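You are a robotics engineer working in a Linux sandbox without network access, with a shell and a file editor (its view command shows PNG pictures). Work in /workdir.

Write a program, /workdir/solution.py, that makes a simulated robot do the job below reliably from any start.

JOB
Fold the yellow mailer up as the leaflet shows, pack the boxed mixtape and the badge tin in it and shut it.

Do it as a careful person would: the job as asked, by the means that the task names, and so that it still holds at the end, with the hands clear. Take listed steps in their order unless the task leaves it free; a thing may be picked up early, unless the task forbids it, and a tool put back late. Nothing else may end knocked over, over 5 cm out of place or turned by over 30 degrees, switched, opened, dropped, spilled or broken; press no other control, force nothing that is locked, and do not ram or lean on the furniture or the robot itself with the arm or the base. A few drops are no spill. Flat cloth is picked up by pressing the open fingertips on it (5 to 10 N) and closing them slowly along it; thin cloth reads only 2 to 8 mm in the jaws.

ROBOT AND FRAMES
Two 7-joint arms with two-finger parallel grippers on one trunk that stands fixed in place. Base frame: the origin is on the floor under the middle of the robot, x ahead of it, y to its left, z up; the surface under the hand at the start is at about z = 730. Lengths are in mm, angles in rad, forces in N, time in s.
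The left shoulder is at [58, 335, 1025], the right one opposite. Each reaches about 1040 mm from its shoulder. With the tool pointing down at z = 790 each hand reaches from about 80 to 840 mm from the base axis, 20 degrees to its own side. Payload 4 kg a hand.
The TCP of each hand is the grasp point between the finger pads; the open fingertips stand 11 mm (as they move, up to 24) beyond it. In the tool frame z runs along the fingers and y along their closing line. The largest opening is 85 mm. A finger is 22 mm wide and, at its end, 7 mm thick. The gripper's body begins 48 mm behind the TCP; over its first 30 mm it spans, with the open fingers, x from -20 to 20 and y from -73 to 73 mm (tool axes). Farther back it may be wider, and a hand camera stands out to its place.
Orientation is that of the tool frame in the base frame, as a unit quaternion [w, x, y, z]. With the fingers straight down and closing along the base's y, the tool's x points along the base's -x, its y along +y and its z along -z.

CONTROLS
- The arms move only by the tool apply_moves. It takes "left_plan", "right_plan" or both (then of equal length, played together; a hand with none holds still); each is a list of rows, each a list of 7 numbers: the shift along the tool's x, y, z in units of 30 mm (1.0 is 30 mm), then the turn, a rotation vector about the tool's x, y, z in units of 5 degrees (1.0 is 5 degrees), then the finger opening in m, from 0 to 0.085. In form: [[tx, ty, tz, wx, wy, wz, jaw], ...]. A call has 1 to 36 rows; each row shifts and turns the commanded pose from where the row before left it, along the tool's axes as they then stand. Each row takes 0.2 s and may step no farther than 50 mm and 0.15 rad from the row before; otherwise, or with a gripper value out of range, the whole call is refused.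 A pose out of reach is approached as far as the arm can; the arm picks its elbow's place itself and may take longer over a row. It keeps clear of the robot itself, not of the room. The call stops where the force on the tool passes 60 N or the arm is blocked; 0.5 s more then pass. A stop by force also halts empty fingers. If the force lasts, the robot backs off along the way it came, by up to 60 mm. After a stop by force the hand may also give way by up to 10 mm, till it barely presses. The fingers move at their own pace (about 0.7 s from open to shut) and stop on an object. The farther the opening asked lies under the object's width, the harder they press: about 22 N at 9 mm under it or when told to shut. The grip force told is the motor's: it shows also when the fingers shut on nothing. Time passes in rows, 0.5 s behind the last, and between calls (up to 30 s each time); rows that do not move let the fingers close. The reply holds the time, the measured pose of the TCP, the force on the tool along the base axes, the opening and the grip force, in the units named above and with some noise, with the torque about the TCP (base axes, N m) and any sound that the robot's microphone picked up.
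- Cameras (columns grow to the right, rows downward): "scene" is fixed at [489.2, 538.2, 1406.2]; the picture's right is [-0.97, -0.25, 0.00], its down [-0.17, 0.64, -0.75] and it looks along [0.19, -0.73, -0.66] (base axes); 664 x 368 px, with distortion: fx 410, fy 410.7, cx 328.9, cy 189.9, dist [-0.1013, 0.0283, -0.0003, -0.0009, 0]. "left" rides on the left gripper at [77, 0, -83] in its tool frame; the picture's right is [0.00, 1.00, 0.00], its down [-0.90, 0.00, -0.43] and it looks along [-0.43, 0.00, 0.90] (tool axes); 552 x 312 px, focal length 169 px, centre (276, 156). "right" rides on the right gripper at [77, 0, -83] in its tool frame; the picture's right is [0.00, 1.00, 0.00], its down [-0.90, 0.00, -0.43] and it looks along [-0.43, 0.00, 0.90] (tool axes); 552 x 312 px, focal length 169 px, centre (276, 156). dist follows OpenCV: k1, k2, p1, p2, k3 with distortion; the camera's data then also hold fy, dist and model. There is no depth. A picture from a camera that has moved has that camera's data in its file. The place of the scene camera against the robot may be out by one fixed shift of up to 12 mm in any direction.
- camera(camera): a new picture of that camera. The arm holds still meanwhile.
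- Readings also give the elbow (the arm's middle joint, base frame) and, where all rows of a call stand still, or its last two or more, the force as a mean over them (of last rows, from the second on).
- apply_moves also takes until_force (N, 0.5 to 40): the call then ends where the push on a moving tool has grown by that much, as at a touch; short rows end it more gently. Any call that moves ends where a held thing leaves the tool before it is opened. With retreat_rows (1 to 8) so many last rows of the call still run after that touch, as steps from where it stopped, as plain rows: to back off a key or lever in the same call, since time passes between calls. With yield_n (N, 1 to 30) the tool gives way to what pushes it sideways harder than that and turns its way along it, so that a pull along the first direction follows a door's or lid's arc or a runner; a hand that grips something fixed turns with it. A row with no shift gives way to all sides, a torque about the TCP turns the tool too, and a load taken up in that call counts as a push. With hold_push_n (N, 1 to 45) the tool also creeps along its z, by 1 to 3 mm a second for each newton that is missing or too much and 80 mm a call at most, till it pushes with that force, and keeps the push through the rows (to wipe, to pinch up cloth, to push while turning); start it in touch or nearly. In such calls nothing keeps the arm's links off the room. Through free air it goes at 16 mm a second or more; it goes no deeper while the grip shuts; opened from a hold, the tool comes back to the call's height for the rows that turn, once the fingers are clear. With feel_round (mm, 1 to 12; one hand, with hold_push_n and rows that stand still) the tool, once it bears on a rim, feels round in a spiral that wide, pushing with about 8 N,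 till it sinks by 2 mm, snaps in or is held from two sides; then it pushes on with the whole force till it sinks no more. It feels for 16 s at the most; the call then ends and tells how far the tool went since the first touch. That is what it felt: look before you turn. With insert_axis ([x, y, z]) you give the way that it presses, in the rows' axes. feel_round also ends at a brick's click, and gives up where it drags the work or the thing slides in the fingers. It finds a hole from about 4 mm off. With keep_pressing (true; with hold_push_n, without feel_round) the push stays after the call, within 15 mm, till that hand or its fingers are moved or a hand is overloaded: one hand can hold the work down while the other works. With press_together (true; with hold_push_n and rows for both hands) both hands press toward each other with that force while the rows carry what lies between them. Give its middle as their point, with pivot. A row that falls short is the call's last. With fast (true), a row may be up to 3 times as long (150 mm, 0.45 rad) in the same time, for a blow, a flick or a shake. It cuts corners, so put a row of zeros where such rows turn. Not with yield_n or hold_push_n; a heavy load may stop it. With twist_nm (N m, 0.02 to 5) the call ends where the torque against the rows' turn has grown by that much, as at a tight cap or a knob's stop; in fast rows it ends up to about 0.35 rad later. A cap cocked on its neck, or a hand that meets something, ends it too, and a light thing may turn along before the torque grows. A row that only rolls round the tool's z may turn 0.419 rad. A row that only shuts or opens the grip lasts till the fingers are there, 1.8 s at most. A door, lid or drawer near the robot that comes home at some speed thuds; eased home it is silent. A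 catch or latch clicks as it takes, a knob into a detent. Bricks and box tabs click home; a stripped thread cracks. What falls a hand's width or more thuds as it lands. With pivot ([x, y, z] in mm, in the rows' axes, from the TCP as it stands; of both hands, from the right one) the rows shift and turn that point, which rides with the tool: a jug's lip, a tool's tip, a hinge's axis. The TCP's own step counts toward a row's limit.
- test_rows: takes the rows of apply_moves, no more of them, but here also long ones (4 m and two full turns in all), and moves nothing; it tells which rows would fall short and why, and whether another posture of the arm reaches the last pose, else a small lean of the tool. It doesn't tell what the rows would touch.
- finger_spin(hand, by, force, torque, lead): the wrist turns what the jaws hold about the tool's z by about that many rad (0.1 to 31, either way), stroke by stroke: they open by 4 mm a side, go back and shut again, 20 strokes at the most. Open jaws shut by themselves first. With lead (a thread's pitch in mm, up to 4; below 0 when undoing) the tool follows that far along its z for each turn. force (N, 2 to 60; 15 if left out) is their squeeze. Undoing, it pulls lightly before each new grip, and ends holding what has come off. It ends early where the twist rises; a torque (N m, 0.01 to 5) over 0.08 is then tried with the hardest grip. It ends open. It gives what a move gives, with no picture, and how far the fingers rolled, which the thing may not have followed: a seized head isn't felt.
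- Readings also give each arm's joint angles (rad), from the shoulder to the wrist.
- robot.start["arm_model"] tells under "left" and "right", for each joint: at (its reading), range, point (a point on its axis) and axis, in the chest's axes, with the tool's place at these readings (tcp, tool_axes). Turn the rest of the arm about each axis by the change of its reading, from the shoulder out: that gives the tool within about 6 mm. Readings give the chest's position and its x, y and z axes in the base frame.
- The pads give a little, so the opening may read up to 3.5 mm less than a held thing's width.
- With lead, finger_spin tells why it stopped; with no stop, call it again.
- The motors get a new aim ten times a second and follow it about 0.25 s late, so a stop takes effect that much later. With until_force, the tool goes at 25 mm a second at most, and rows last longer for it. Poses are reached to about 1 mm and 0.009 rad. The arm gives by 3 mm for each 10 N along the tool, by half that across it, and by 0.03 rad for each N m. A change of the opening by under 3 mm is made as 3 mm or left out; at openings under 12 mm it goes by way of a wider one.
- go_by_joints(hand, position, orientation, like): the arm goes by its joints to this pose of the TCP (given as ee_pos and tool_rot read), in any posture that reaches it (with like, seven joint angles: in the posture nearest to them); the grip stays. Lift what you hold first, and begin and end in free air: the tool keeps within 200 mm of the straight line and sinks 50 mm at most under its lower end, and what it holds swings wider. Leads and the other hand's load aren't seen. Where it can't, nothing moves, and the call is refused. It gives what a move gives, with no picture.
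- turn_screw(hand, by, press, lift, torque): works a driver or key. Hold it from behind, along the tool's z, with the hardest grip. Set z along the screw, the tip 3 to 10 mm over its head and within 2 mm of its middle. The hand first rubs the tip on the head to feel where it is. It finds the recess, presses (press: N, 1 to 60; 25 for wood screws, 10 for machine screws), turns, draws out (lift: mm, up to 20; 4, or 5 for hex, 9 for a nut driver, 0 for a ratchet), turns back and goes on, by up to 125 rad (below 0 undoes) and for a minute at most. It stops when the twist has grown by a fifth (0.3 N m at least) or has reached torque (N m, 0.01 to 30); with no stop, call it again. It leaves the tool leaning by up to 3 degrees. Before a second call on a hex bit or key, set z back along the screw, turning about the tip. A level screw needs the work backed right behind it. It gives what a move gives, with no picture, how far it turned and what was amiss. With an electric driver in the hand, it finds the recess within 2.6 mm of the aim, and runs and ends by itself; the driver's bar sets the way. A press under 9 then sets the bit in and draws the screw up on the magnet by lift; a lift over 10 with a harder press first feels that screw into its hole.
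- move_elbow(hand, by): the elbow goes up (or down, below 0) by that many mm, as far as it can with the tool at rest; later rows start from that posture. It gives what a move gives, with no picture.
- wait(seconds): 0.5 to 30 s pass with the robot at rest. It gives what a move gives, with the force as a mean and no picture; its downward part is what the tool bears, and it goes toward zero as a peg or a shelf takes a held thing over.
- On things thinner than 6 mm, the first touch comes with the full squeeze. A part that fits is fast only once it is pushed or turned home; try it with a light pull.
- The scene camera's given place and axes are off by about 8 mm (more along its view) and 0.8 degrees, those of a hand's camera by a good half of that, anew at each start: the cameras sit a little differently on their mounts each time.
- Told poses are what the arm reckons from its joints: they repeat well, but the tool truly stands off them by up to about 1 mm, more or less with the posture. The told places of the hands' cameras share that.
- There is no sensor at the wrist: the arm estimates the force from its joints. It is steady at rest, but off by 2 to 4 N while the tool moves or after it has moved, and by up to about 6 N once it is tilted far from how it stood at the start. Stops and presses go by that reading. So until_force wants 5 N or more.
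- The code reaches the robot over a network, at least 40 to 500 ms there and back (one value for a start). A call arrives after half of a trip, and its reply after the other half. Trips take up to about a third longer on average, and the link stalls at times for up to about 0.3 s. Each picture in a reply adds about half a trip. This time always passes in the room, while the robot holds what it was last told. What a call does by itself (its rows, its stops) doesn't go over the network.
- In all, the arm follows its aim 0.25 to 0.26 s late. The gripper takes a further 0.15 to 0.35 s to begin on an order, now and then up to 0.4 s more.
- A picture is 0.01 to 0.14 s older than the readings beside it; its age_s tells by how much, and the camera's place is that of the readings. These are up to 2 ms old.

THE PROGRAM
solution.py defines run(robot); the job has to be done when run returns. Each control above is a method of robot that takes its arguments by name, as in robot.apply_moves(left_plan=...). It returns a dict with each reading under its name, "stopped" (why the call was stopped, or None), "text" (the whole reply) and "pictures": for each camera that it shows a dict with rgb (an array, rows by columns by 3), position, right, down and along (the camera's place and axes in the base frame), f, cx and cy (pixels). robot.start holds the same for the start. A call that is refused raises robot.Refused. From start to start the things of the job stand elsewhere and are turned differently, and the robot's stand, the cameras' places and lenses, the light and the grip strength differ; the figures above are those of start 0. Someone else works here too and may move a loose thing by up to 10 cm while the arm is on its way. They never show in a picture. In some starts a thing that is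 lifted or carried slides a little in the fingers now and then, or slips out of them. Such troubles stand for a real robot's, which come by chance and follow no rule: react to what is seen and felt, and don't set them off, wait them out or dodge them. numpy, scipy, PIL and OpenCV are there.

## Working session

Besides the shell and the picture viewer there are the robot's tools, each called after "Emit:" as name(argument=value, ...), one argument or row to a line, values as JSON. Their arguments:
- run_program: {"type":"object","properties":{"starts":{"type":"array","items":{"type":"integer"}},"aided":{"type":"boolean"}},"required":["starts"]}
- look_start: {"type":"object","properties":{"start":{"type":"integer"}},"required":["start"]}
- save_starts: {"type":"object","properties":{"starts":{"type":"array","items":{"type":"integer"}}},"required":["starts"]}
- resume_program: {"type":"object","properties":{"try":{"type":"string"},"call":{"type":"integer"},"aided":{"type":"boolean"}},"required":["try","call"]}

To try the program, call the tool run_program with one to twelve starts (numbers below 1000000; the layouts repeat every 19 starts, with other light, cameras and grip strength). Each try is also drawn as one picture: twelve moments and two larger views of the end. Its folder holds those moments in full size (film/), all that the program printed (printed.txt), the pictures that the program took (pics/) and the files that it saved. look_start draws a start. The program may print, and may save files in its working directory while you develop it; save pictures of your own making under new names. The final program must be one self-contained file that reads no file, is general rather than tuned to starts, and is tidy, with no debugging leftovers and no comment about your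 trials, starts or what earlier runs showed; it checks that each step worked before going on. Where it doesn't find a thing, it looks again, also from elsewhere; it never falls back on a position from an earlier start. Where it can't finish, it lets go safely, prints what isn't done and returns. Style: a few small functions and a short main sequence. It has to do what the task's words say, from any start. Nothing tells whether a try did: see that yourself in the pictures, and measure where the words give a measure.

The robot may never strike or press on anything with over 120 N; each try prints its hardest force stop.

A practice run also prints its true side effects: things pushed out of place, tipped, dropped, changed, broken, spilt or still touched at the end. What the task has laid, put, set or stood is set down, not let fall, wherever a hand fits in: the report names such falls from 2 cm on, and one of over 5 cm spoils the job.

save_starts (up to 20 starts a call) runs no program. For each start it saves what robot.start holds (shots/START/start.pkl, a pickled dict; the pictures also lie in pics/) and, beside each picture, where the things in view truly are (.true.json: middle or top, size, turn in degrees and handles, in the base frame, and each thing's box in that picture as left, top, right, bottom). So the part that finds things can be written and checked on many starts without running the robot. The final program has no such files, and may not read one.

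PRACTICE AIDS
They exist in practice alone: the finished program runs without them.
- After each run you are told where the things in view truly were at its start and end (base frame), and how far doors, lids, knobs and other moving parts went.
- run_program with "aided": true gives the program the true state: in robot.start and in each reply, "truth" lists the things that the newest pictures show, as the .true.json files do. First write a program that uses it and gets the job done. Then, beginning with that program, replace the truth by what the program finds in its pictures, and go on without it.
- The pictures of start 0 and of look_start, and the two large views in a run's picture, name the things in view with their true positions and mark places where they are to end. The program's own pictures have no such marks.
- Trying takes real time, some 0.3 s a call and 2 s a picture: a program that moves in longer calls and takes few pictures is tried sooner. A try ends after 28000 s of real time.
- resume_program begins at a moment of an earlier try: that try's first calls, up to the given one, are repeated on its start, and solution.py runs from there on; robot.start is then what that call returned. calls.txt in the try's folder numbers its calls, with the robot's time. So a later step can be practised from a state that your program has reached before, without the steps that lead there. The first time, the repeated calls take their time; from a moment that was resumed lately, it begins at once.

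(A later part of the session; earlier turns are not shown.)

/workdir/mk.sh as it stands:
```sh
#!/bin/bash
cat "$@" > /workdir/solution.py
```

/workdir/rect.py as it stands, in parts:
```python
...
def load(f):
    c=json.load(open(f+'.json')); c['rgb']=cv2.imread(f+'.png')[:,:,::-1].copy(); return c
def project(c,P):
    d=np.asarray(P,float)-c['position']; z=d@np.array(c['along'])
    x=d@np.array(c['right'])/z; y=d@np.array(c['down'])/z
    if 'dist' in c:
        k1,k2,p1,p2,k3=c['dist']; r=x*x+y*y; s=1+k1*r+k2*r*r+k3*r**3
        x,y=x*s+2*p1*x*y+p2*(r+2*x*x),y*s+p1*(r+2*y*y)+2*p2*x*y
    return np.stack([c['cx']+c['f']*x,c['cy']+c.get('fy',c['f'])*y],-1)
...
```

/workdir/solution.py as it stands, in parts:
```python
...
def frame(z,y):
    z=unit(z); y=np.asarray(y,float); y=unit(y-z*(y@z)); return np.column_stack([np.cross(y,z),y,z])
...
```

Emit:
resume_program(
  try="runs/010_start4",
  call=86,
  aided=true,
)

```text
start 4: the program ran to its end; ended at 307 s after 67 calls; force stops 0; side effects: tape mailer is still touched; picture: runs/012_start4/film.png
truly, at the start (base frame, mm): yellow mailer middle [619.0, -1.0, 731.0], turned -93.0 degrees; boxed mixtape middle [876.0, 204.0, 764.0], turned -106.0 degrees; yellow mailer inside top [623.0, -2.0, 733.0], turned -93.0 degrees; badge tin middle [735.0, -231.0, 740.0], turned -75.0 degrees; yellow mailer left front ear middle [549.0, 125.0, 731.0], turned to -0.0 degrees (shut 90.0, open 0.0); yellow mailer right front ear middle [538.0, -120.0, 731.0], turned to -0.0 degrees (shut 90.0, open 0.0); yellow mailer left inner wall middle [627.0, 182.0, 731.0], turned to 0.0 degrees (shut 90.0, open 0.0); yellow mailer left wall top middle [626.0, 154.0, 731.0], turned to 0.0 degrees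 (shut 90.0, open 0.0); yellow mailer right inner wall middle [610.0, -184.0, 731.0], turned to 0.0 degrees (shut 90.0, open 0.0); yellow mailer left outer wall middle [624.0, 127.0, 731.0], turned to 0.0 degrees (shut 90.0, open 0.0); yellow mailer right wall top middle [612.0, -157.0, 731.0], turned to 0.0 degrees (shut 90.0, open 0.0); yellow mailer right outer wall middle [613.0, -129.0, 731.0], turned to 0.0 degrees (shut 90.0, open 0.0); yellow mailer front wall middle [542.0, 2.0, 731.0], turned to 0.0 degrees (shut 90.0, open 0.0); yellow mailer left back ear middle [700.0, 118.0, 731.0], turned to 0.0 degrees (shut 90.0, open 0.0); yellow mailer right back ear middle [689.0, -127.0, 731.0], turned to 0.0 degrees (shut 90.0, open 0.0); yellow mailer back wall middle [696.0, -5.0, 731.0], turned to -0.0 degrees (shut 90.0, open 0.0)
truly, at the end (base frame, mm): yellow mailer middle [584.0, -17.0, 731.0], turned -85.0 degrees; boxed mixtape middle [876.0, 204.0, 764.0], turned -106.0 degrees; yellow mailer inside top [588.0, -16.0, 733.0], turned -85.0 degrees; badge tin middle [735.0, -231.0, 740.0], turned -75.0 degrees; yellow mailer front wall middle [522.0, -23.0, 753.0], turned to 64.9 degrees (shut 90.0, open 0.0); yellow mailer back wall middle [661.0, -9.0, 732.0], turned to 0.2 degrees (shut 90.0, open 0.0); yellow mailer left outer wall middle [572.0, 111.0, 732.0], turned to 0.6 degrees (shut 90.0, open 0.0); yellow mailer right front ear middle [534.0, -145.0, 752.0], turned to -0.0 degrees (shut 90.0, open 0.0); yellow mailer left front ear middle [511.0, 99.0, 752.0], turned to 0.0 degrees (shut 90.0, open 0.0); yellow mailer left wall top middle [569.0, 139.0, 732.0], turned to -0.0 degrees (shut 90.0, open 0.0); yellow mailer lid middle [736.0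, -2.0, 732.0], turned to -0.2 degrees (shut 90.0, open 0.0); yellow mailer right outer wall middle [597.0, -144.0, 732.0], turned to 0.3 degrees (shut 90.0, open 0.0); yellow mailer left inner wall middle [567.0, 166.0, 732.0], turned to -0.0 degrees (shut 90.0, open 0.0); yellow mailer left lid wing middle [727.0, 107.0, 732.0], turned to 0.0 degrees (shut 90.0, open 0.0); yellow mailer right wall top middle [599.0, -172.0, 732.0], turned to -0.0 degrees (shut 90.0, open 0.0); yellow mailer right back ear middle [671.0, -131.0, 732.0], turned to 0.0 degrees (shut 90.0, open 0.0)
truly, parts that move: yellow mailer left front ear turns from 90 (shut) to 0 (open) degrees: -0 at the start, -0 to -0 on the way, 0 at the end; yellow mailer right front ear turns from 90 (shut) to 0 (open) degrees: -0 at the start, -0 to -0 on the way, -0 at the end; yellow mailer left inner wall turns from 90 (shut) to 0 (open) degrees: 0 at the start, 0 to 0 on the way, -0 at the end; yellow mailer left wall top turns from 90 (shut) to 0 (open) degrees: 0 at the start, 0 to 0 on the way, -0 at the end; yellow mailer right inner wall turns from 90 (shut) to 0 (open) degrees: 0 at the start, 0 to 0 on the way, -0 at the end; yellow mailer left outer wall turns from 90 (shut) to 0 (open) degrees: 0 at the start, 0 to 0.8 on the way, 0.6 at the end; yellow mailer right wall top turns from 90 (shut) to 0 (open) degrees: 0 at the start, 0 to 0 on the way, -0 at the end; yellow mailer right outer wall turns from 90 (shut) to 0 (open) degrees: 0 at the start, 0 to 0.5 on the way, 0.3 at the end
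  STOP stopped in row 3 (left hand): the force on the tool changed by as much as w
held | l e[0.9 -0.5 -0.9] F[-7.9 8.0 35.1] | r e[-0.6 0.1 0.3] F[0.1 -0.7 -0.4]
    95 0 0 [82.4, 0.0] [40.0, 0.0] [-5.4 -0.5 -2.4]
    95 5 0 [90.3, 0.0] [51.1, 0.0] [-4.5 -0.7 -3. ]
    95 30 0 [91.7, 0.0] [53.3, 0.0] [-4.8 -0.6 -2.4]
    95 90 0 [91.2, 0.0] [53.4, 0.0] [-5.  -0.9 -2.7]
    95 0 5 [91.7, 0.0] [53.4, 0.0] [-5.  -0.6 -2.6]
    95 0 10 [91.2, -0.0] [53.4, -0.0] [-5.  -1.6 -3.2]
    105 0 0 [100.9, -0.0] [55.3, -0.0] [-5.7 -1.2 -0.6]
    112 0 0 [107.7, -0.0] [57.8, -0.0] [-6.  -1.2  0.4]
    120 0 0 [115.5, -0.0] [61.0, -0.0] [-6.8 -0.5  0.7]
    128 0 0 [124.5, -0.0] [64.9, -0.0] [-4.8 -1.6  1.7]
```

```bash
cd /workdir/runs; for d in *; do echo $d $(stat -c %y $d/calls.txt | cut -c12-19) $(tail -1 $d/calls.txt); done; ls -la --time-style=full-iso 012_start4 012_start4/pics | head -20; cd ..; python3 - <<'E'
from PIL import Image
a=Image.open('shots/16/pics/000_scene.png').crop((40,80,260,330)).resize((770,875),Image.LANCZOS)
b=Image.open('shots/4/pics/000_scene.png').crop((300,60,520,310)).resize((770,875),Image.LANCZOS)
m=Image.new('RGB',(1540,875)); m.paste(a,(0,0)); m.paste(b,(770,0))
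from PIL import ImageEnhance
m=m.point(lambda v:int(255*(v/255)**0.55)); m.save('v/a.png')
E
```

```text
002_start4 00:00:00 16 15.9 s camera
003_start4 00:00:00 29 40.3 s camera
004_start4 00:00:00 67 96.9 s camera
005_start4 00:00:00 47 53.7 s camera
006_start4 00:00:00 51 66.5 s camera
007_start4 00:00:00 48 66.1 s camera
008_start4 00:00:00 64 75.3 s camera
009_start4 00:00:00 48 64.8 s camera
010_start4 00:00:00 86 98.8 s camera
011_start4 00:00:00 139 272.6 s camera
012_start4 00:00:00 153 306.8 s camera
012_start4:
total 1424
drwxr-xr-x  4 agent agent    4096 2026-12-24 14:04:51.134790016 +0000 .
drwxr-xr-x 13 agent agent    4096 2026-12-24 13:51:51.894825010 +0000 ..
-rw-r--r--  1 agent agent    3199 1970-01-01 00:00:00.000000000 +0000 calls.txt
drwxr-xr-x  2 agent agent    4096 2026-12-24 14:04:51.122790016 +0000 film
-rw-r--r--  1 agent agent 1424637 1970-01-01 00:00:00.000000000 +0000 film.png
drwxr-xr-x  2 agent agent    4096 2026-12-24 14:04:01.635571775 +0000 pics
-rw-r--r--  1 agent agent     704 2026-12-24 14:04:01.642792238 +0000 printed.txt
-rw-r--r--  1 agent agent    6481 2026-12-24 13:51:51.902603767 +0000 solution.py

012_start4/pics:
total 4748
drwxr-xr-x 2 agent agent   4096 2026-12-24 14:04:01.635571775 +0000 .
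drwxr-xr-x 4 agent agent   4096 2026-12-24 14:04:51.134790016 +0000 ..
-rw-r--r-- 1 agent agent    195 1970-01-01 00:00:00.000000000 +0000 106_right.json
-rw-r--r-- 1 agent agent 211823 1970-01-01 00:00:00.000000000 +0000 106_right.png
-rw-r--r-- 1 agent agent    198 1970-01-01 00:00:00.000000000 +0000 107_left.json
-rw-r--r-- 1 agent agent 207501 1970-01-01 00:00:00.000000000 +0000 107_left.png
-rw-r--r-- 1 agent agent    195 1970-01-01 00:00:00.000000000 +0000 112_left.json
```

View /workdir/v/a.png

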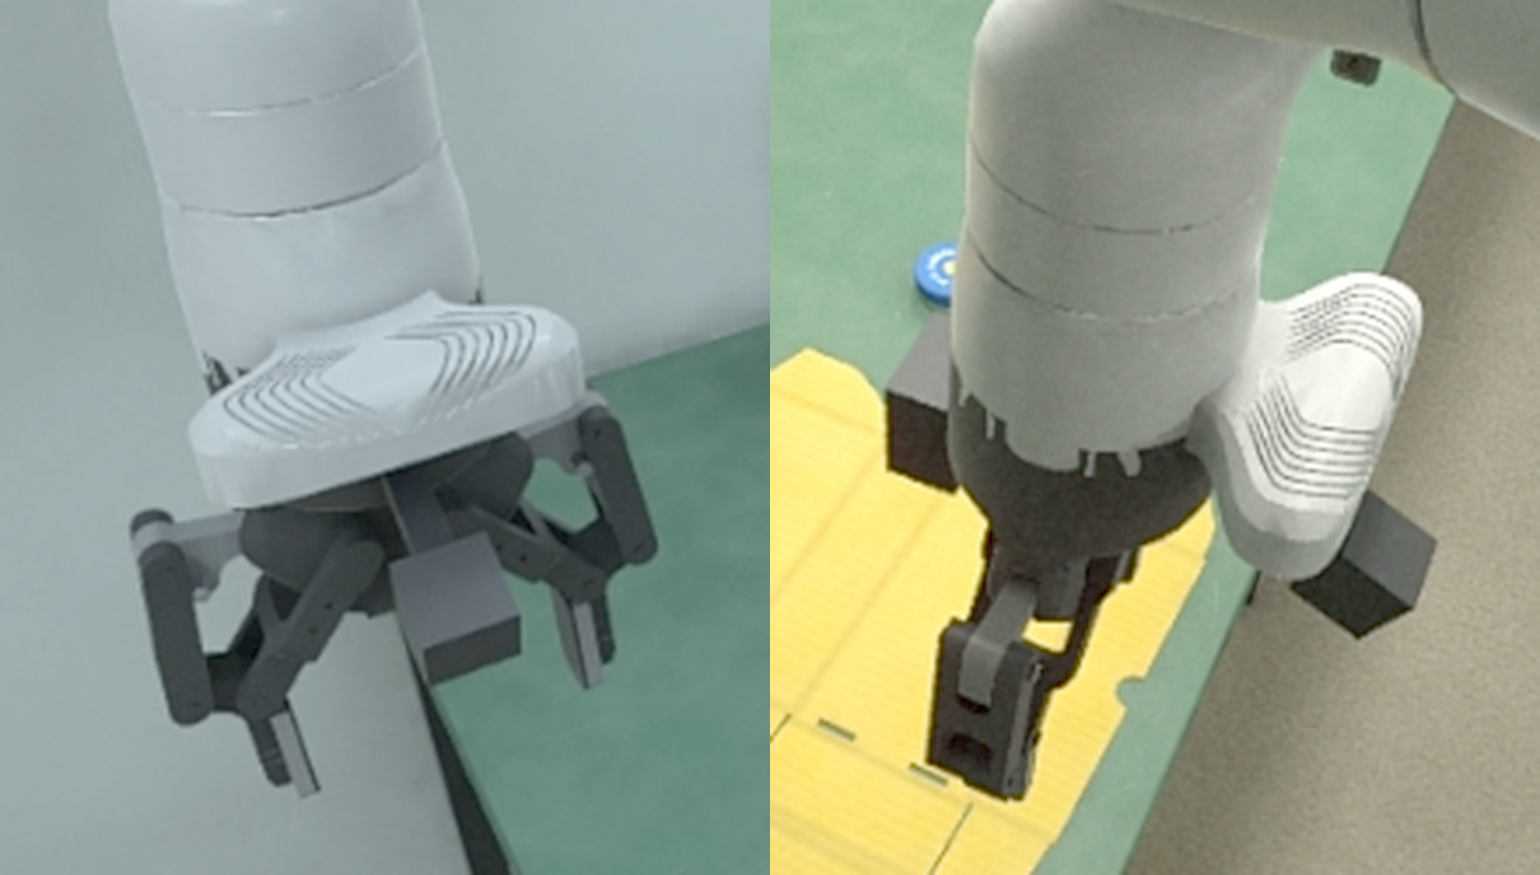

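```bash
cd /workdir/runs; for d in *; do a=$(stat -c %Y $d/solution.py); b=$(stat -c %Y $d/printed.txt); c=$(stat -c %Y $d/film.png); echo $d real $((b-a)) $(tail -1 $d/calls.txt) pics $(ls $d/pics/*.png | wc -l); done
```

```text
002_start4 real 24 16 15.9 s camera pics 12
003_start4 real 64 29 40.3 s camera pics 10
004_start4 real 174 67 96.9 s camera pics 17
005_start4 real 23 47 53.7 s camera pics 4
006_start4 real 53 51 66.5 s camera pics 7
007_start4 real 54 48 66.1 s camera pics 7
008_start4 real 85 64 75.3 s camera pics 16
009_start4 real 79 48 64.8 s camera pics 8
010_start4 real 194 86 98.8 s camera pics 20
011_start4 real 683 139 272.6 s camera pics 26
012_start4 real 730 153 306.8 s camera pics 23
```

```bash
cd /workdir; cat > edge.py <<'E'
from rect import *
import sys
tiles=[]
for s in range(19):
    ims=[]
    best=None
    for cam in ('left','right'):
        c=load(f'shots/{s}/pics/000_{cam}')
        X,Y=np.meshgrid(np.arange(1150,380,-4.),np.arange(560,-560,-4.),indexing='ij')
        uv=project(c,np.stack([X,Y,0*X+730],-1)).astype(np.float32)
        ims.append(cv2.remap(c['rgb'],uv[...,0],uv[...,1],cv2.INTER_LINEAR))
    c=load(f'shots/{s}/pics/000_scene'); uv=project(c,np.stack([X,Y,0*X+730],-1)).astype(np.float32)
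    im=np.maximum(ims[0],ims[1]) if 0 else cv2.remap(c['rgb'],uv[...,0],uv[...,1],cv2.INTER_LINEAR)
    out=[]
    for I in ims:
        f=I.astype(float); g=(f[...,1]-f[...,0])/(f.sum(-1)+30)>0.06
        e=[]
        for y in (450,300,-300,-450):
            col=g[:,int((560-y)/4)]; idx=np.nonzero(col)[0]; e.append(int(X[idx[-1],0]) if len(idx) else None)
        out.append(e)
    print(s,out)
    cv2.line(im,(0,int((1150-500)/4)),(300,int((1150-500)/4)),(255,0,0)); cv2.line(im,(140,0),(140,200),(255,0,0)); cv2.putText(im,str(s),(2,12),0,.5,(255,0,255))
    tiles.append(im)
tiles.append(0*tiles[0])
cv2.imwrite('v/a.png',np.vstack([np.hstack(tiles[i*5:i*5+5]) for i in range(4)])[:,:,::-1])
E
python3 edge.py
```

```text
0 [[486, 482, 478, 582], [666, 482, 478, 474]]
1 [[482, 482, 482, 686], [650, 486, 486, 486]]
2 [[478, 478, 862, None], [830, 614, 474, 470]]
3 [[470, 470, 618, 830], [None, 1014, 474, 474]]
4 [[486, 486, 490, 514], [510, 494, 490, 486]]
5 [[486, 486, 586, 798], [838, 622, 486, 486]]
6 [[478, 478, 962, None], [490, 490, 490, 490]]
7 [[470, 470, 586, 794], [526, 490, 486, 482]]
8 [[474, 474, 610, 790], [806, 562, 482, 482]]
9 [[470, 470, 958, None], [526, 486, 478, 478]]
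10 [[474, 474, 854, 1062], [None, None, 462, 466]]
11 [[486, 482, 486, 570], [1138, 922, 466, 466]]
12 [[482, 482, 922, 1134], [890, 674, 482, 478]]
13 [[482, 482, None, None], [854, 638, 486, 482]]
14 [[482, 482, 486, 486], [898, 682, 482, 482]]
15 [[478, 478, None, None], [None, 970, 474, 478]]
16 [[478, 478, 666, 878], [834, 618, 478, 478]]
17 [[474, 474, 914, 1122], [598, 474, 474, 474]]
18 [[486, 486, 486, 510], [1142, 926, 478, 478]]
```

View /workdir/v/a.png

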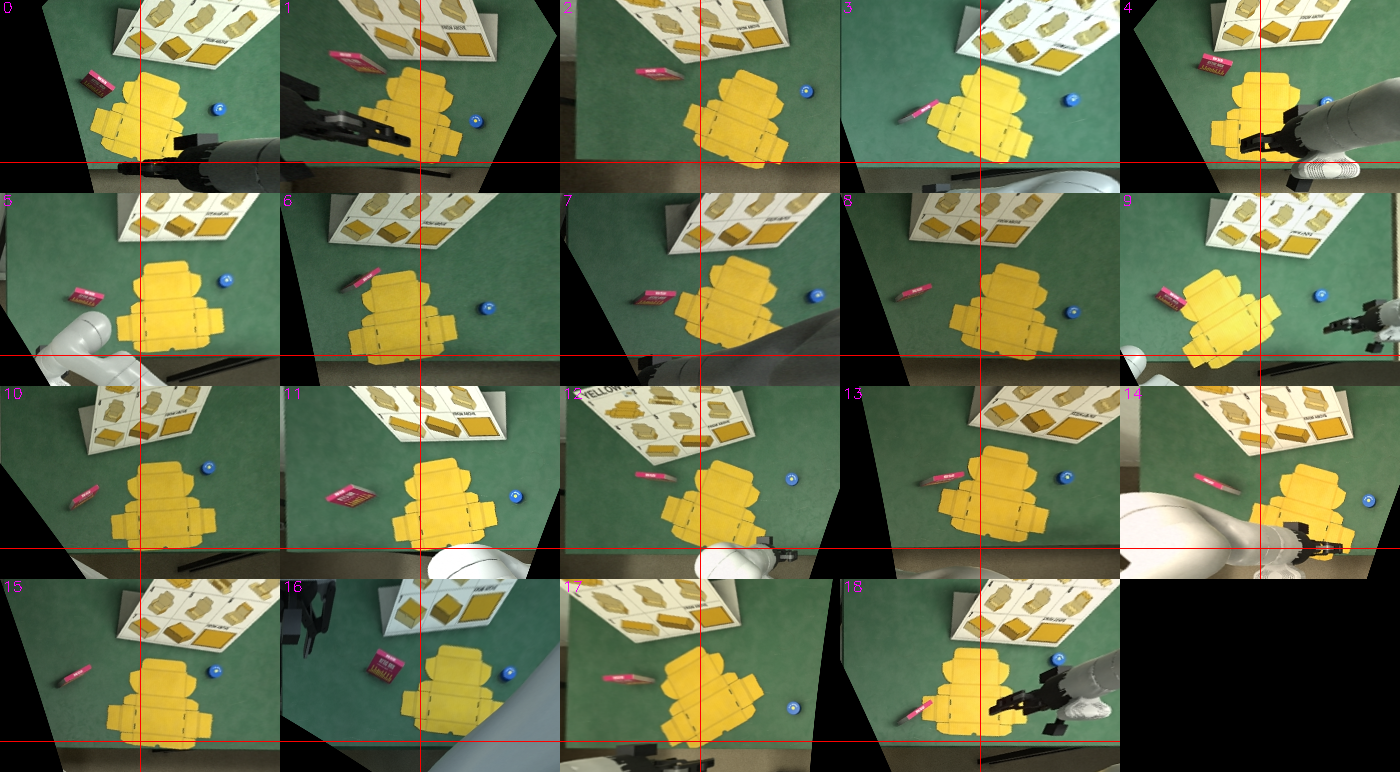

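```bash
cd /workdir; mkdir -p src; cat > src/motion.py <<'E'
import numpy as np
import cv2
from scipy.spatial.transform import Rotation

HAND = {1: 'left', -1: 'right'}      # a side is +1 (left) or -1 (right) throughout
UP = np.array([0.0, 0.0, 1.0])


class Trouble(Exception):
    """A step that could not be done."""


# ---------------------------------------------------------------- poses

def turn(axis, degrees):
    axis = np.asarray(axis, float)
    return Rotation.from_rotvec(axis / np.linalg.norm(axis) * np.radians(degrees)).as_matrix()


def aim(ahead=0.0, left=0.0, spin=0.0):
    """Tool axes: fingers down, spun about the vertical, then leant to point ahead and to the left."""
    return turn([1, 0, 0], left) @ turn([0, 1, 0], -ahead) @ turn(UP, spin) @ np.diag([-1.0, 1.0, -1.0])


def polar(radius, degrees):
    return radius * np.array([np.cos(np.radians(degrees)), np.sin(np.radians(degrees))])


def finger_reach(jaw):
    """How far the fingertips stand beyond the TCP at this opening."""
    return np.sqrt(57.5 ** 2 - (jaw / 2 - 5.5) ** 2) - 33.0


class Place:
    """A frame lying on the table: x ahead, y to the left, z up from the table top."""

    def __init__(self, x, y, z, yaw=0.0):
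        self.origin, self.yaw, self.axes = np.array([x, y, z], float), yaw, turn(UP, yaw)

    def world(self, points):
        return np.asarray(points, float) @ self.axes.T + self.origin

    def local(self, points):
        return (np.asarray(points, float) - self.origin) @ self.axes

    def tip(self, point, axes, jaw=0.0, offset=(0.0, 0.0)):
        """The goal that puts the middle of the fingertips (or a spot beside it) at this point."""
        axes = self.axes @ axes
        return self.world(point) - axes @ [*offset, finger_reach(jaw)], axes, jaw


# ---------------------------------------------------------------- arms

class Arms:
    """Moves the hands through goals (TCP position, tool axes, opening in mm) in the base frame."""

    def __init__(self, robot):
        self.robot, self.state = robot, dict(robot.start)
        self.goal = {s: (*self.pose(s), min(self.width(s), 85.0)) for s in HAND}
        self.sounds = []

    def pose(self, side):
        w, x, y, z = self.state[HAND[side] + '_tool_rot']
        return np.array(self.state[HAND[side] + '_ee_pos'], float), Rotation.from_quat([x, y, z, w]).as_matrix()

    def width(self, side):
        return max(float(self.state[HAND[side] + '_grip_width']), 0.0)

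    def force(self, side):
        return np.array(self.state[HAND[side] + '_force'], float)

    def tips(self, side):
        position, axes = self.pose(side)
        return position + axes[:, 2] * finger_reach(self.width(side))

    def settle(self, side):
        """Take the measured pose for the commanded one."""
        self.goal[side] = (*self.pose(side), self.goal[side][2])

    def shifted(self, side, by, jaw=None):
        position, axes, now = self.goal[side]
        return position + by, axes, now if jaw is None else jaw

    def call(self, control, **options):
        reply = getattr(self.robot, control)(**options)
        self.state.update(reply)
        self.sounds += [str(v) for k, v in reply.items() if 'sound' in k or 'heard' in k]
        return reply

    def rows(self, paths, step):
        """Equally long lists of rows, and of the goals that they lead to, for the hands in paths."""
        rows, ends = {s: [] for s in paths}, {s: [self.goal[s]] for s in paths}
        for i in range(max(map(len, paths.values()))):
            legs = {}
            for s, path in paths.items():
                (p, axes, _), (q, to_axes, jaw) = ends[s][-1], path[min(i, len(path) - 1)]
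                legs[s] = p, axes, q - p, Rotation.from_matrix(axes.T @ to_axes).as_rotvec(), jaw
            n = int(np.ceil(max(max(np.linalg.norm(d) / step, np.linalg.norm(w) / 0.145, 0.5)
                                for _, _, d, w, _ in legs.values())))
            for s, (p, axes, d, w, jaw) in legs.items():
                for k in range(1, n + 1):
                    row = [*ends[s][-1][1].T @ d / n / 30, *np.degrees(w / n) / 5, jaw / 1000]
                    rows[s].append([float(v) for v in row])
                    ends[s].append((p + d * k / n, axes @ Rotation.from_rotvec(w * k / n).as_matrix(), jaw))
        return rows, ends

    def move(self, paths, step=48.0, **options):
        """Play paths ({side: goals}) together. False if a touch that was asked for ended it."""
        rows, ends = self.rows(paths, step)
        count = len(next(iter(rows.values())))
        for first in range(0, count, 36):
            reply = self.call('apply_moves', **{HAND[s] + '_plan': rows[s][first:first + 36] for s in rows}, **options)
            for s in rows:
                self.goal[s] = ends[s][min(first + 36, count)]
            short = [f'{k}: {v}' for k, v in reply.items() if 'as far as the arm can' in k]
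            if reply['stopped'] or short:
                for s in HAND:
                    self.settle(s)
                if 'as much as was asked' in str(reply['stopped']):
                    return False
                raise Trouble(reply['stopped'] or short[0])
        return True

    def travel(self, paths):
        """A move that ends in free air, where the commanded pose can be squared with the measured one."""
        self.move(paths)
        for s in paths:
            if np.linalg.norm(self.pose(s)[0] - self.goal[s][0]) > 2.0:
                self.settle(s)

    def press(self, side, newtons):
        """Come down on what lies just under the hand, and stay pressed on it."""
        if self.move({side: [self.shifted(side, -22 * UP)]}, step=5, until_force=6):
            raise Trouble('nothing under the hand to hold')
        down = [float(v) for v in -self.goal[side][1][2]]
        self.move({side: [self.goal[side]] * 5}, hold_push_n=newtons, keep_pressing=True, insert_axis=down)
        self.settle(side)

    def look(self, camera):
        return self.call('camera', camera=camera)['pictures'][camera]
E
cat > src/dev.py <<'E'

np.set_printoptions(precision=1, suppress=True, linewidth=160)
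KNOWN={'stopped','text','time','chest position','chest axes','truth','pictures','arm_model'}|{h+'_'+k for h in('left','right') for k in ('ee_pos','tool_rot','force','ft_torque','grip_width','grip_force','joint angles','elbow')}
_call=Arms.call
NC=[0]
def _dcall(self,control,**o):
    r=_call(self,control,**o); NC[0]+=1
    odd=[(k,v) for k,v in r.items() if k not in KNOWN and not any(w in k for w in ('joints allow','mean force','so far','still pressing','stopped in'))]
    if odd: print('  note',NC[0],str(odd)[:250])
    return r
Arms.call=_dcall
def truth(a): return {x['name']:x for x in a.state.get('truth') or []}
def short(k): return k[14:].replace('left ','L').replace('right ','R').replace(' wall','').replace('front ear','Fe').replace('back ear','Be').replace('lid wing','wing')
def show(a,tag='',cam=None):
    if cam: a.look(cam)
    f=lambda v:'['+' '.join('%.1f'%x for x in v)+']'
    T=truth(a); m=T.get('yellow mailer',{})
    print(NC[0],'%.0fs'%a.state['time'],tag,*[f"{HAND[s][0]} e{f(a.pose(s)[0]-a.goal[s][0])} F{f(a.force(s))}" for s in HAND],
      *([' '.join(f"{short(k)}={v['now']:.0f}" for k,v in sorted(T.items()) if 'now' in v and abs(v['now'])>1),m.get('centre'),m.get('yaw'),m.get('tilt') or ''] if cam else []))
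def tplace(a,cam=None):
    if cam: a.look(cam)
    T=truth(a); m=T['yellow mailer']; c=np.array(m['centre']); yaw=m['yaw']+90
    if yaw>90: yaw-=180
    piv={'right outer wall':(0,-103.2),'left outer wall':(0,103.2),'front wall':(-52.5,0),'back wall':(52.5,0)}
    A=[(0,0)];B=[c[:2]]
    for k,v in piv.items():
        if 'yellow mailer '+k in T: A.append(v); B.append(T['yellow mailer '+k]['pivot'][:2])
    A=np.array(A,float);B=np.array(B,float); a0=A-A.mean(0); b0=B-B.mean(0)
    w=3000.; r=np.radians(yaw)
    th=np.arctan2((a0[:,0]*b0[:,1]-a0[:,1]*b0[:,0]).sum()+w*np.sin(r),(a0*b0).sum()+w*np.cos(r))
    o=B.mean(0)-turn(UP,np.degrees(th))[:2,:2]@A.mean(0)
    return Place(o[0],o[1],730,np.degrees(th))
E
cat > t1.py <<'E'
def run(robot):
    a=Arms(robot); M=tplace(a); V=aim()
    G=Place(560,0,730,0)
    a.travel({s:[M.tip((0,s*230,120),V),M.tip((0,s*228,6),V)] for s in HAND}); show(a,'beside')
    a.move({s:[M.tip((0,s*228,0.5),V),M.tip((0,s*216,0.5),V),M.tip((0,s*210.5,0.5),V)] for s in HAND}); show(a,'clamp')
    a.move({s:[G.tip((0,s*210.5,0.5),V)] for s in HAND},step=15); show(a,'moved')
    a.move({s:[G.tip((0,s*222,0.5),V),G.tip((0,s*222,70),V)] for s in HAND}); show(a,'released','left')
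    M=tplace(a)
    H=aim(ahead=45); W=aim(ahead=18,left=8)
    a.travel({1:[M.tip((-20,55,70),H),M.tip((-20,55,22),H)],-1:[M.tip((262,-50,70),W,0,(11,0)),M.tip((262,-50,8),W,0,(11,0))]}); show(a)
    a.press(1,30); show(a,'held')
    def arc(th,d): 
        x,z=polar(195.5-d,th); return M.tip((52.5+x+1,-50,z+0.6),W,0,(11,0))
    a.move({-1:[arc(0,-8),arc(0,0),arc(0,9),arc(0,9)]}); show(a,'pushed')
    a.move({-1:[arc(t,9) for t in (3,7,12,17,22,27,32)]}); show(a,'lifted','left')
    a.move({-1:[arc(29,-20),arc(29,-20)]}); show(a,'released','left')
E
./mk.sh src/motion.py src/dev.py t1.py; python3 -c "exec(open('solution.py').read()); print(aim(ahead=45)[:,2],aim(left=30)[:,2])"
```

```text
[ 0.7  0.  -0.7] [ 0.   0.5 -0.9]
```

Emit:
run_program(
  starts=[4],
  aided=true,
)

```text
start 4: the program crashed; ended at 9 s after 6 calls; force stops 0; side effects: none; picture: runs/013_start4/film.png
truly, at the start (base frame, mm): yellow mailer middle [619.0, -1.0, 731.0], turned -93.0 degrees; boxed mixtape middle [876.0, 204.0, 764.0], turned -106.0 degrees; yellow mailer inside top [623.0, -2.0, 733.0], turned -93.0 degrees; badge tin middle [735.0, -231.0, 740.0], turned -75.0 degrees; yellow mailer left front ear middle [549.0, 125.0, 731.0], turned to -0.0 degrees (shut 90.0, open 0.0); yellow mailer right front ear middle [538.0, -120.0, 731.0], turned to -0.0 degrees (shut 90.0, open 0.0); yellow mailer left inner wall middle [627.0, 182.0, 731.0], turned to 0.0 degrees (shut 90.0, open 0.0); yellow mailer left wall top middle [626.0, 154.0, 731.0], turned to 0.0 degrees (shut 90.0, open 0.0); yellow mailer right inner wall middle [610.0, -184.0, 731.0], turned to 0.0 degrees (shut 90.0, open 0.0); yellow mailer left outer wall middle [624.0, 127.0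, 731.0], turned to 0.0 degrees (shut 90.0, open 0.0); yellow mailer right wall top middle [612.0, -157.0, 731.0], turned to 0.0 degrees (shut 90.0, open 0.0); yellow mailer right outer wall middle [613.0, -129.0, 731.0], turned to 0.0 degrees (shut 90.0, open 0.0); yellow mailer front wall middle [542.0, 2.0, 731.0], turned to 0.0 degrees (shut 90.0, open 0.0); yellow mailer left back ear middle [700.0, 118.0, 731.0], turned to 0.0 degrees (shut 90.0, open 0.0); yellow mailer right back ear middle [689.0, -127.0, 731.0], turned to 0.0 degrees (shut 90.0, open 0.0); yellow mailer back wall middle [696.0, -5.0, 731.0], turned to -0.0 degrees (shut 90.0, open 0.0)
truly, at the end (base frame, mm): yellow mailer middle [592.0, 0.0, 732.0], turned -92.0 degrees; boxed mixtape middle [876.0, 204.0, 764.0], turned -106.0 degrees; yellow mailer inside top [596.0, 0.0, 733.0], turned -92.0 degrees; badge tin middle [735.0, -231.0, 740.0], turned -75.0 degrees; yellow mailer front wall middle [516.0, 2.0, 732.0], turned to 0.1 degrees (shut 90.0, open 0.0); yellow mailer tuck flap middle [817.0, -6.0, 731.0], turned to 0.0 degrees (shut 90.0, open 0.0); yellow mailer left front ear middle [520.0, 125.0, 732.0], turned to 0.0 degrees (shut 90.0, open 0.0); yellow mailer left outer wall middle [596.0, 128.0, 732.0], turned to 0.1 degrees (shut 90.0, open 0.0); yellow mailer left wall top middle [597.0, 156.0, 732.0], turned to -0.0 degrees (shut 90.0, open 0.0); yellow mailer right lid wing middle [743.0, -114.0, 732.0], turned to 0.0 degrees (shut 90.0, open 0.0); yellow mailer lid middle [745.0, -4.0, 732.0], turned to 0.0 degrees (shut 90.0, open 0.0); yellow mailer back wall middle [670.0, -2.0, 732.0], turned to -0.0 degrees (shut 90.0, open 0.0); yellow mailer left back ear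 middle [671.0, 121.0, 732.0], turned to 0.0 degrees (shut 90.0, open 0.0); yellow mailer left inner wall middle [598.0, 183.0, 732.0], turned to -0.2 degrees (shut 90.0, open 0.0); yellow mailer right front ear middle [513.0, -120.0, 732.0], turned to 0.0 degrees (shut 90.0, open 0.0); yellow mailer right outer wall middle [589.0, -128.0, 732.0], turned to 0.1 degrees (shut 90.0, open 0.0)
truly, parts that move: yellow mailer left front ear turns from 90 (shut) to 0 (open) degrees: -0 at the start, -0 to -0 on the way, 0 at the end; yellow mailer right front ear turns from 90 (shut) to 0 (open) degrees: -0 at the start, -0 to -0 on the way, 0 at the end; yellow mailer left inner wall turns from 90 (shut) to 0 (open) degrees: 0 at the start, -0.2 to 0 on the way, -0.2 at the end; yellow mailer left wall top turns from 90 (shut) to 0 (open) degrees: 0 at the start, 0 to 0 on the way, -0 at the end; yellow mailer right inner wall turns from 90 (shut) to 0 (open) degrees: 0 at the start, -0.1 to 0 on the way, -0 at the end; yellow mailer left outer wall turns from 90 (shut) to 0 (open) degrees: 0 at the start, 0 to 0.1 on the way, 0.1 at the end; yellow mailer right wall top turns from 90 (shut) to 0 (open) degrees: 0 at the start, 0 to 0 on the way, -0 at the end; yellow mailer right outer wall turns from 90 (shut) to 0 (open) degrees: 0 at the start, 0 to 0.1 on the way, 0.1 at the end
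1 2s beside l e[0.2 0.1 0.4] F[-1.9 -0.2 1.3] r e[0.4 0.6 0.3] F[-1.5 0.1 -0.5]
2 3s clamp l e[-0.5 1.0 0.8] F[-2.0 3.3 2.4] r e[0.1 -0.6 0.7] F[-0.3 -2.8 1.8]
3 5s moved l e[0.1 -0.1 2.1] F[3.0 0.1 4.6] r e[0.3 0.5 2.1] F[3.3 0.3 4.5]
  note 5 [('taken', '')]
5 6s released l e[-0.9 0.4 -0.2] F[0.7 0.0 -0.7] r e[0.0 -0.3 -0.2] F[-0.7 -1.6 -1.0]  [592.0, 0.0, 732.0] -92.0 
  note 6 [('right hand out of reach, approached as far as the arm can', 'row 8 (row 8: joint 4 at its end (1 is at the shoulder); short by 8.0 mm and 0.0 rad)')]
Traceback (most recent call last):
  File "solution.py", line 182, in run
    a.travel({1:[M.tip((-20,55,70),H),M.tip((-20,55,22),H)],-1:[M.tip((262,-50,70),W,0,(11,0)),M.tip((262,-50,8),W,0,(11,0))]}); show(a)
    ~~~~~~~~^^^^^^^^^^^^^^^^^^^^^^^^^^^^^^^^^^^^^^^^^^^^^^^^^^^^^^^^^^^^^^^^^^^^^^^^^^^^^^^^^^^^^^^^^^^^^^^^^^^^^^^^^^^^^^^^^^^
  File "solution.py", line 126, in travel
    self.move(paths)
    ~~~~~~~~~^^^^^^^
  File "solution.py", line 121, in move
    raise Trouble(reply['stopped'] or short[0])
<run_path>.Trouble: right hand out of reach, approached as far as the arm can: row 8 (row 8: joint 4 at its end (1 is at the shoulder); short by 8.0 mm and 0.0 rad)
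```

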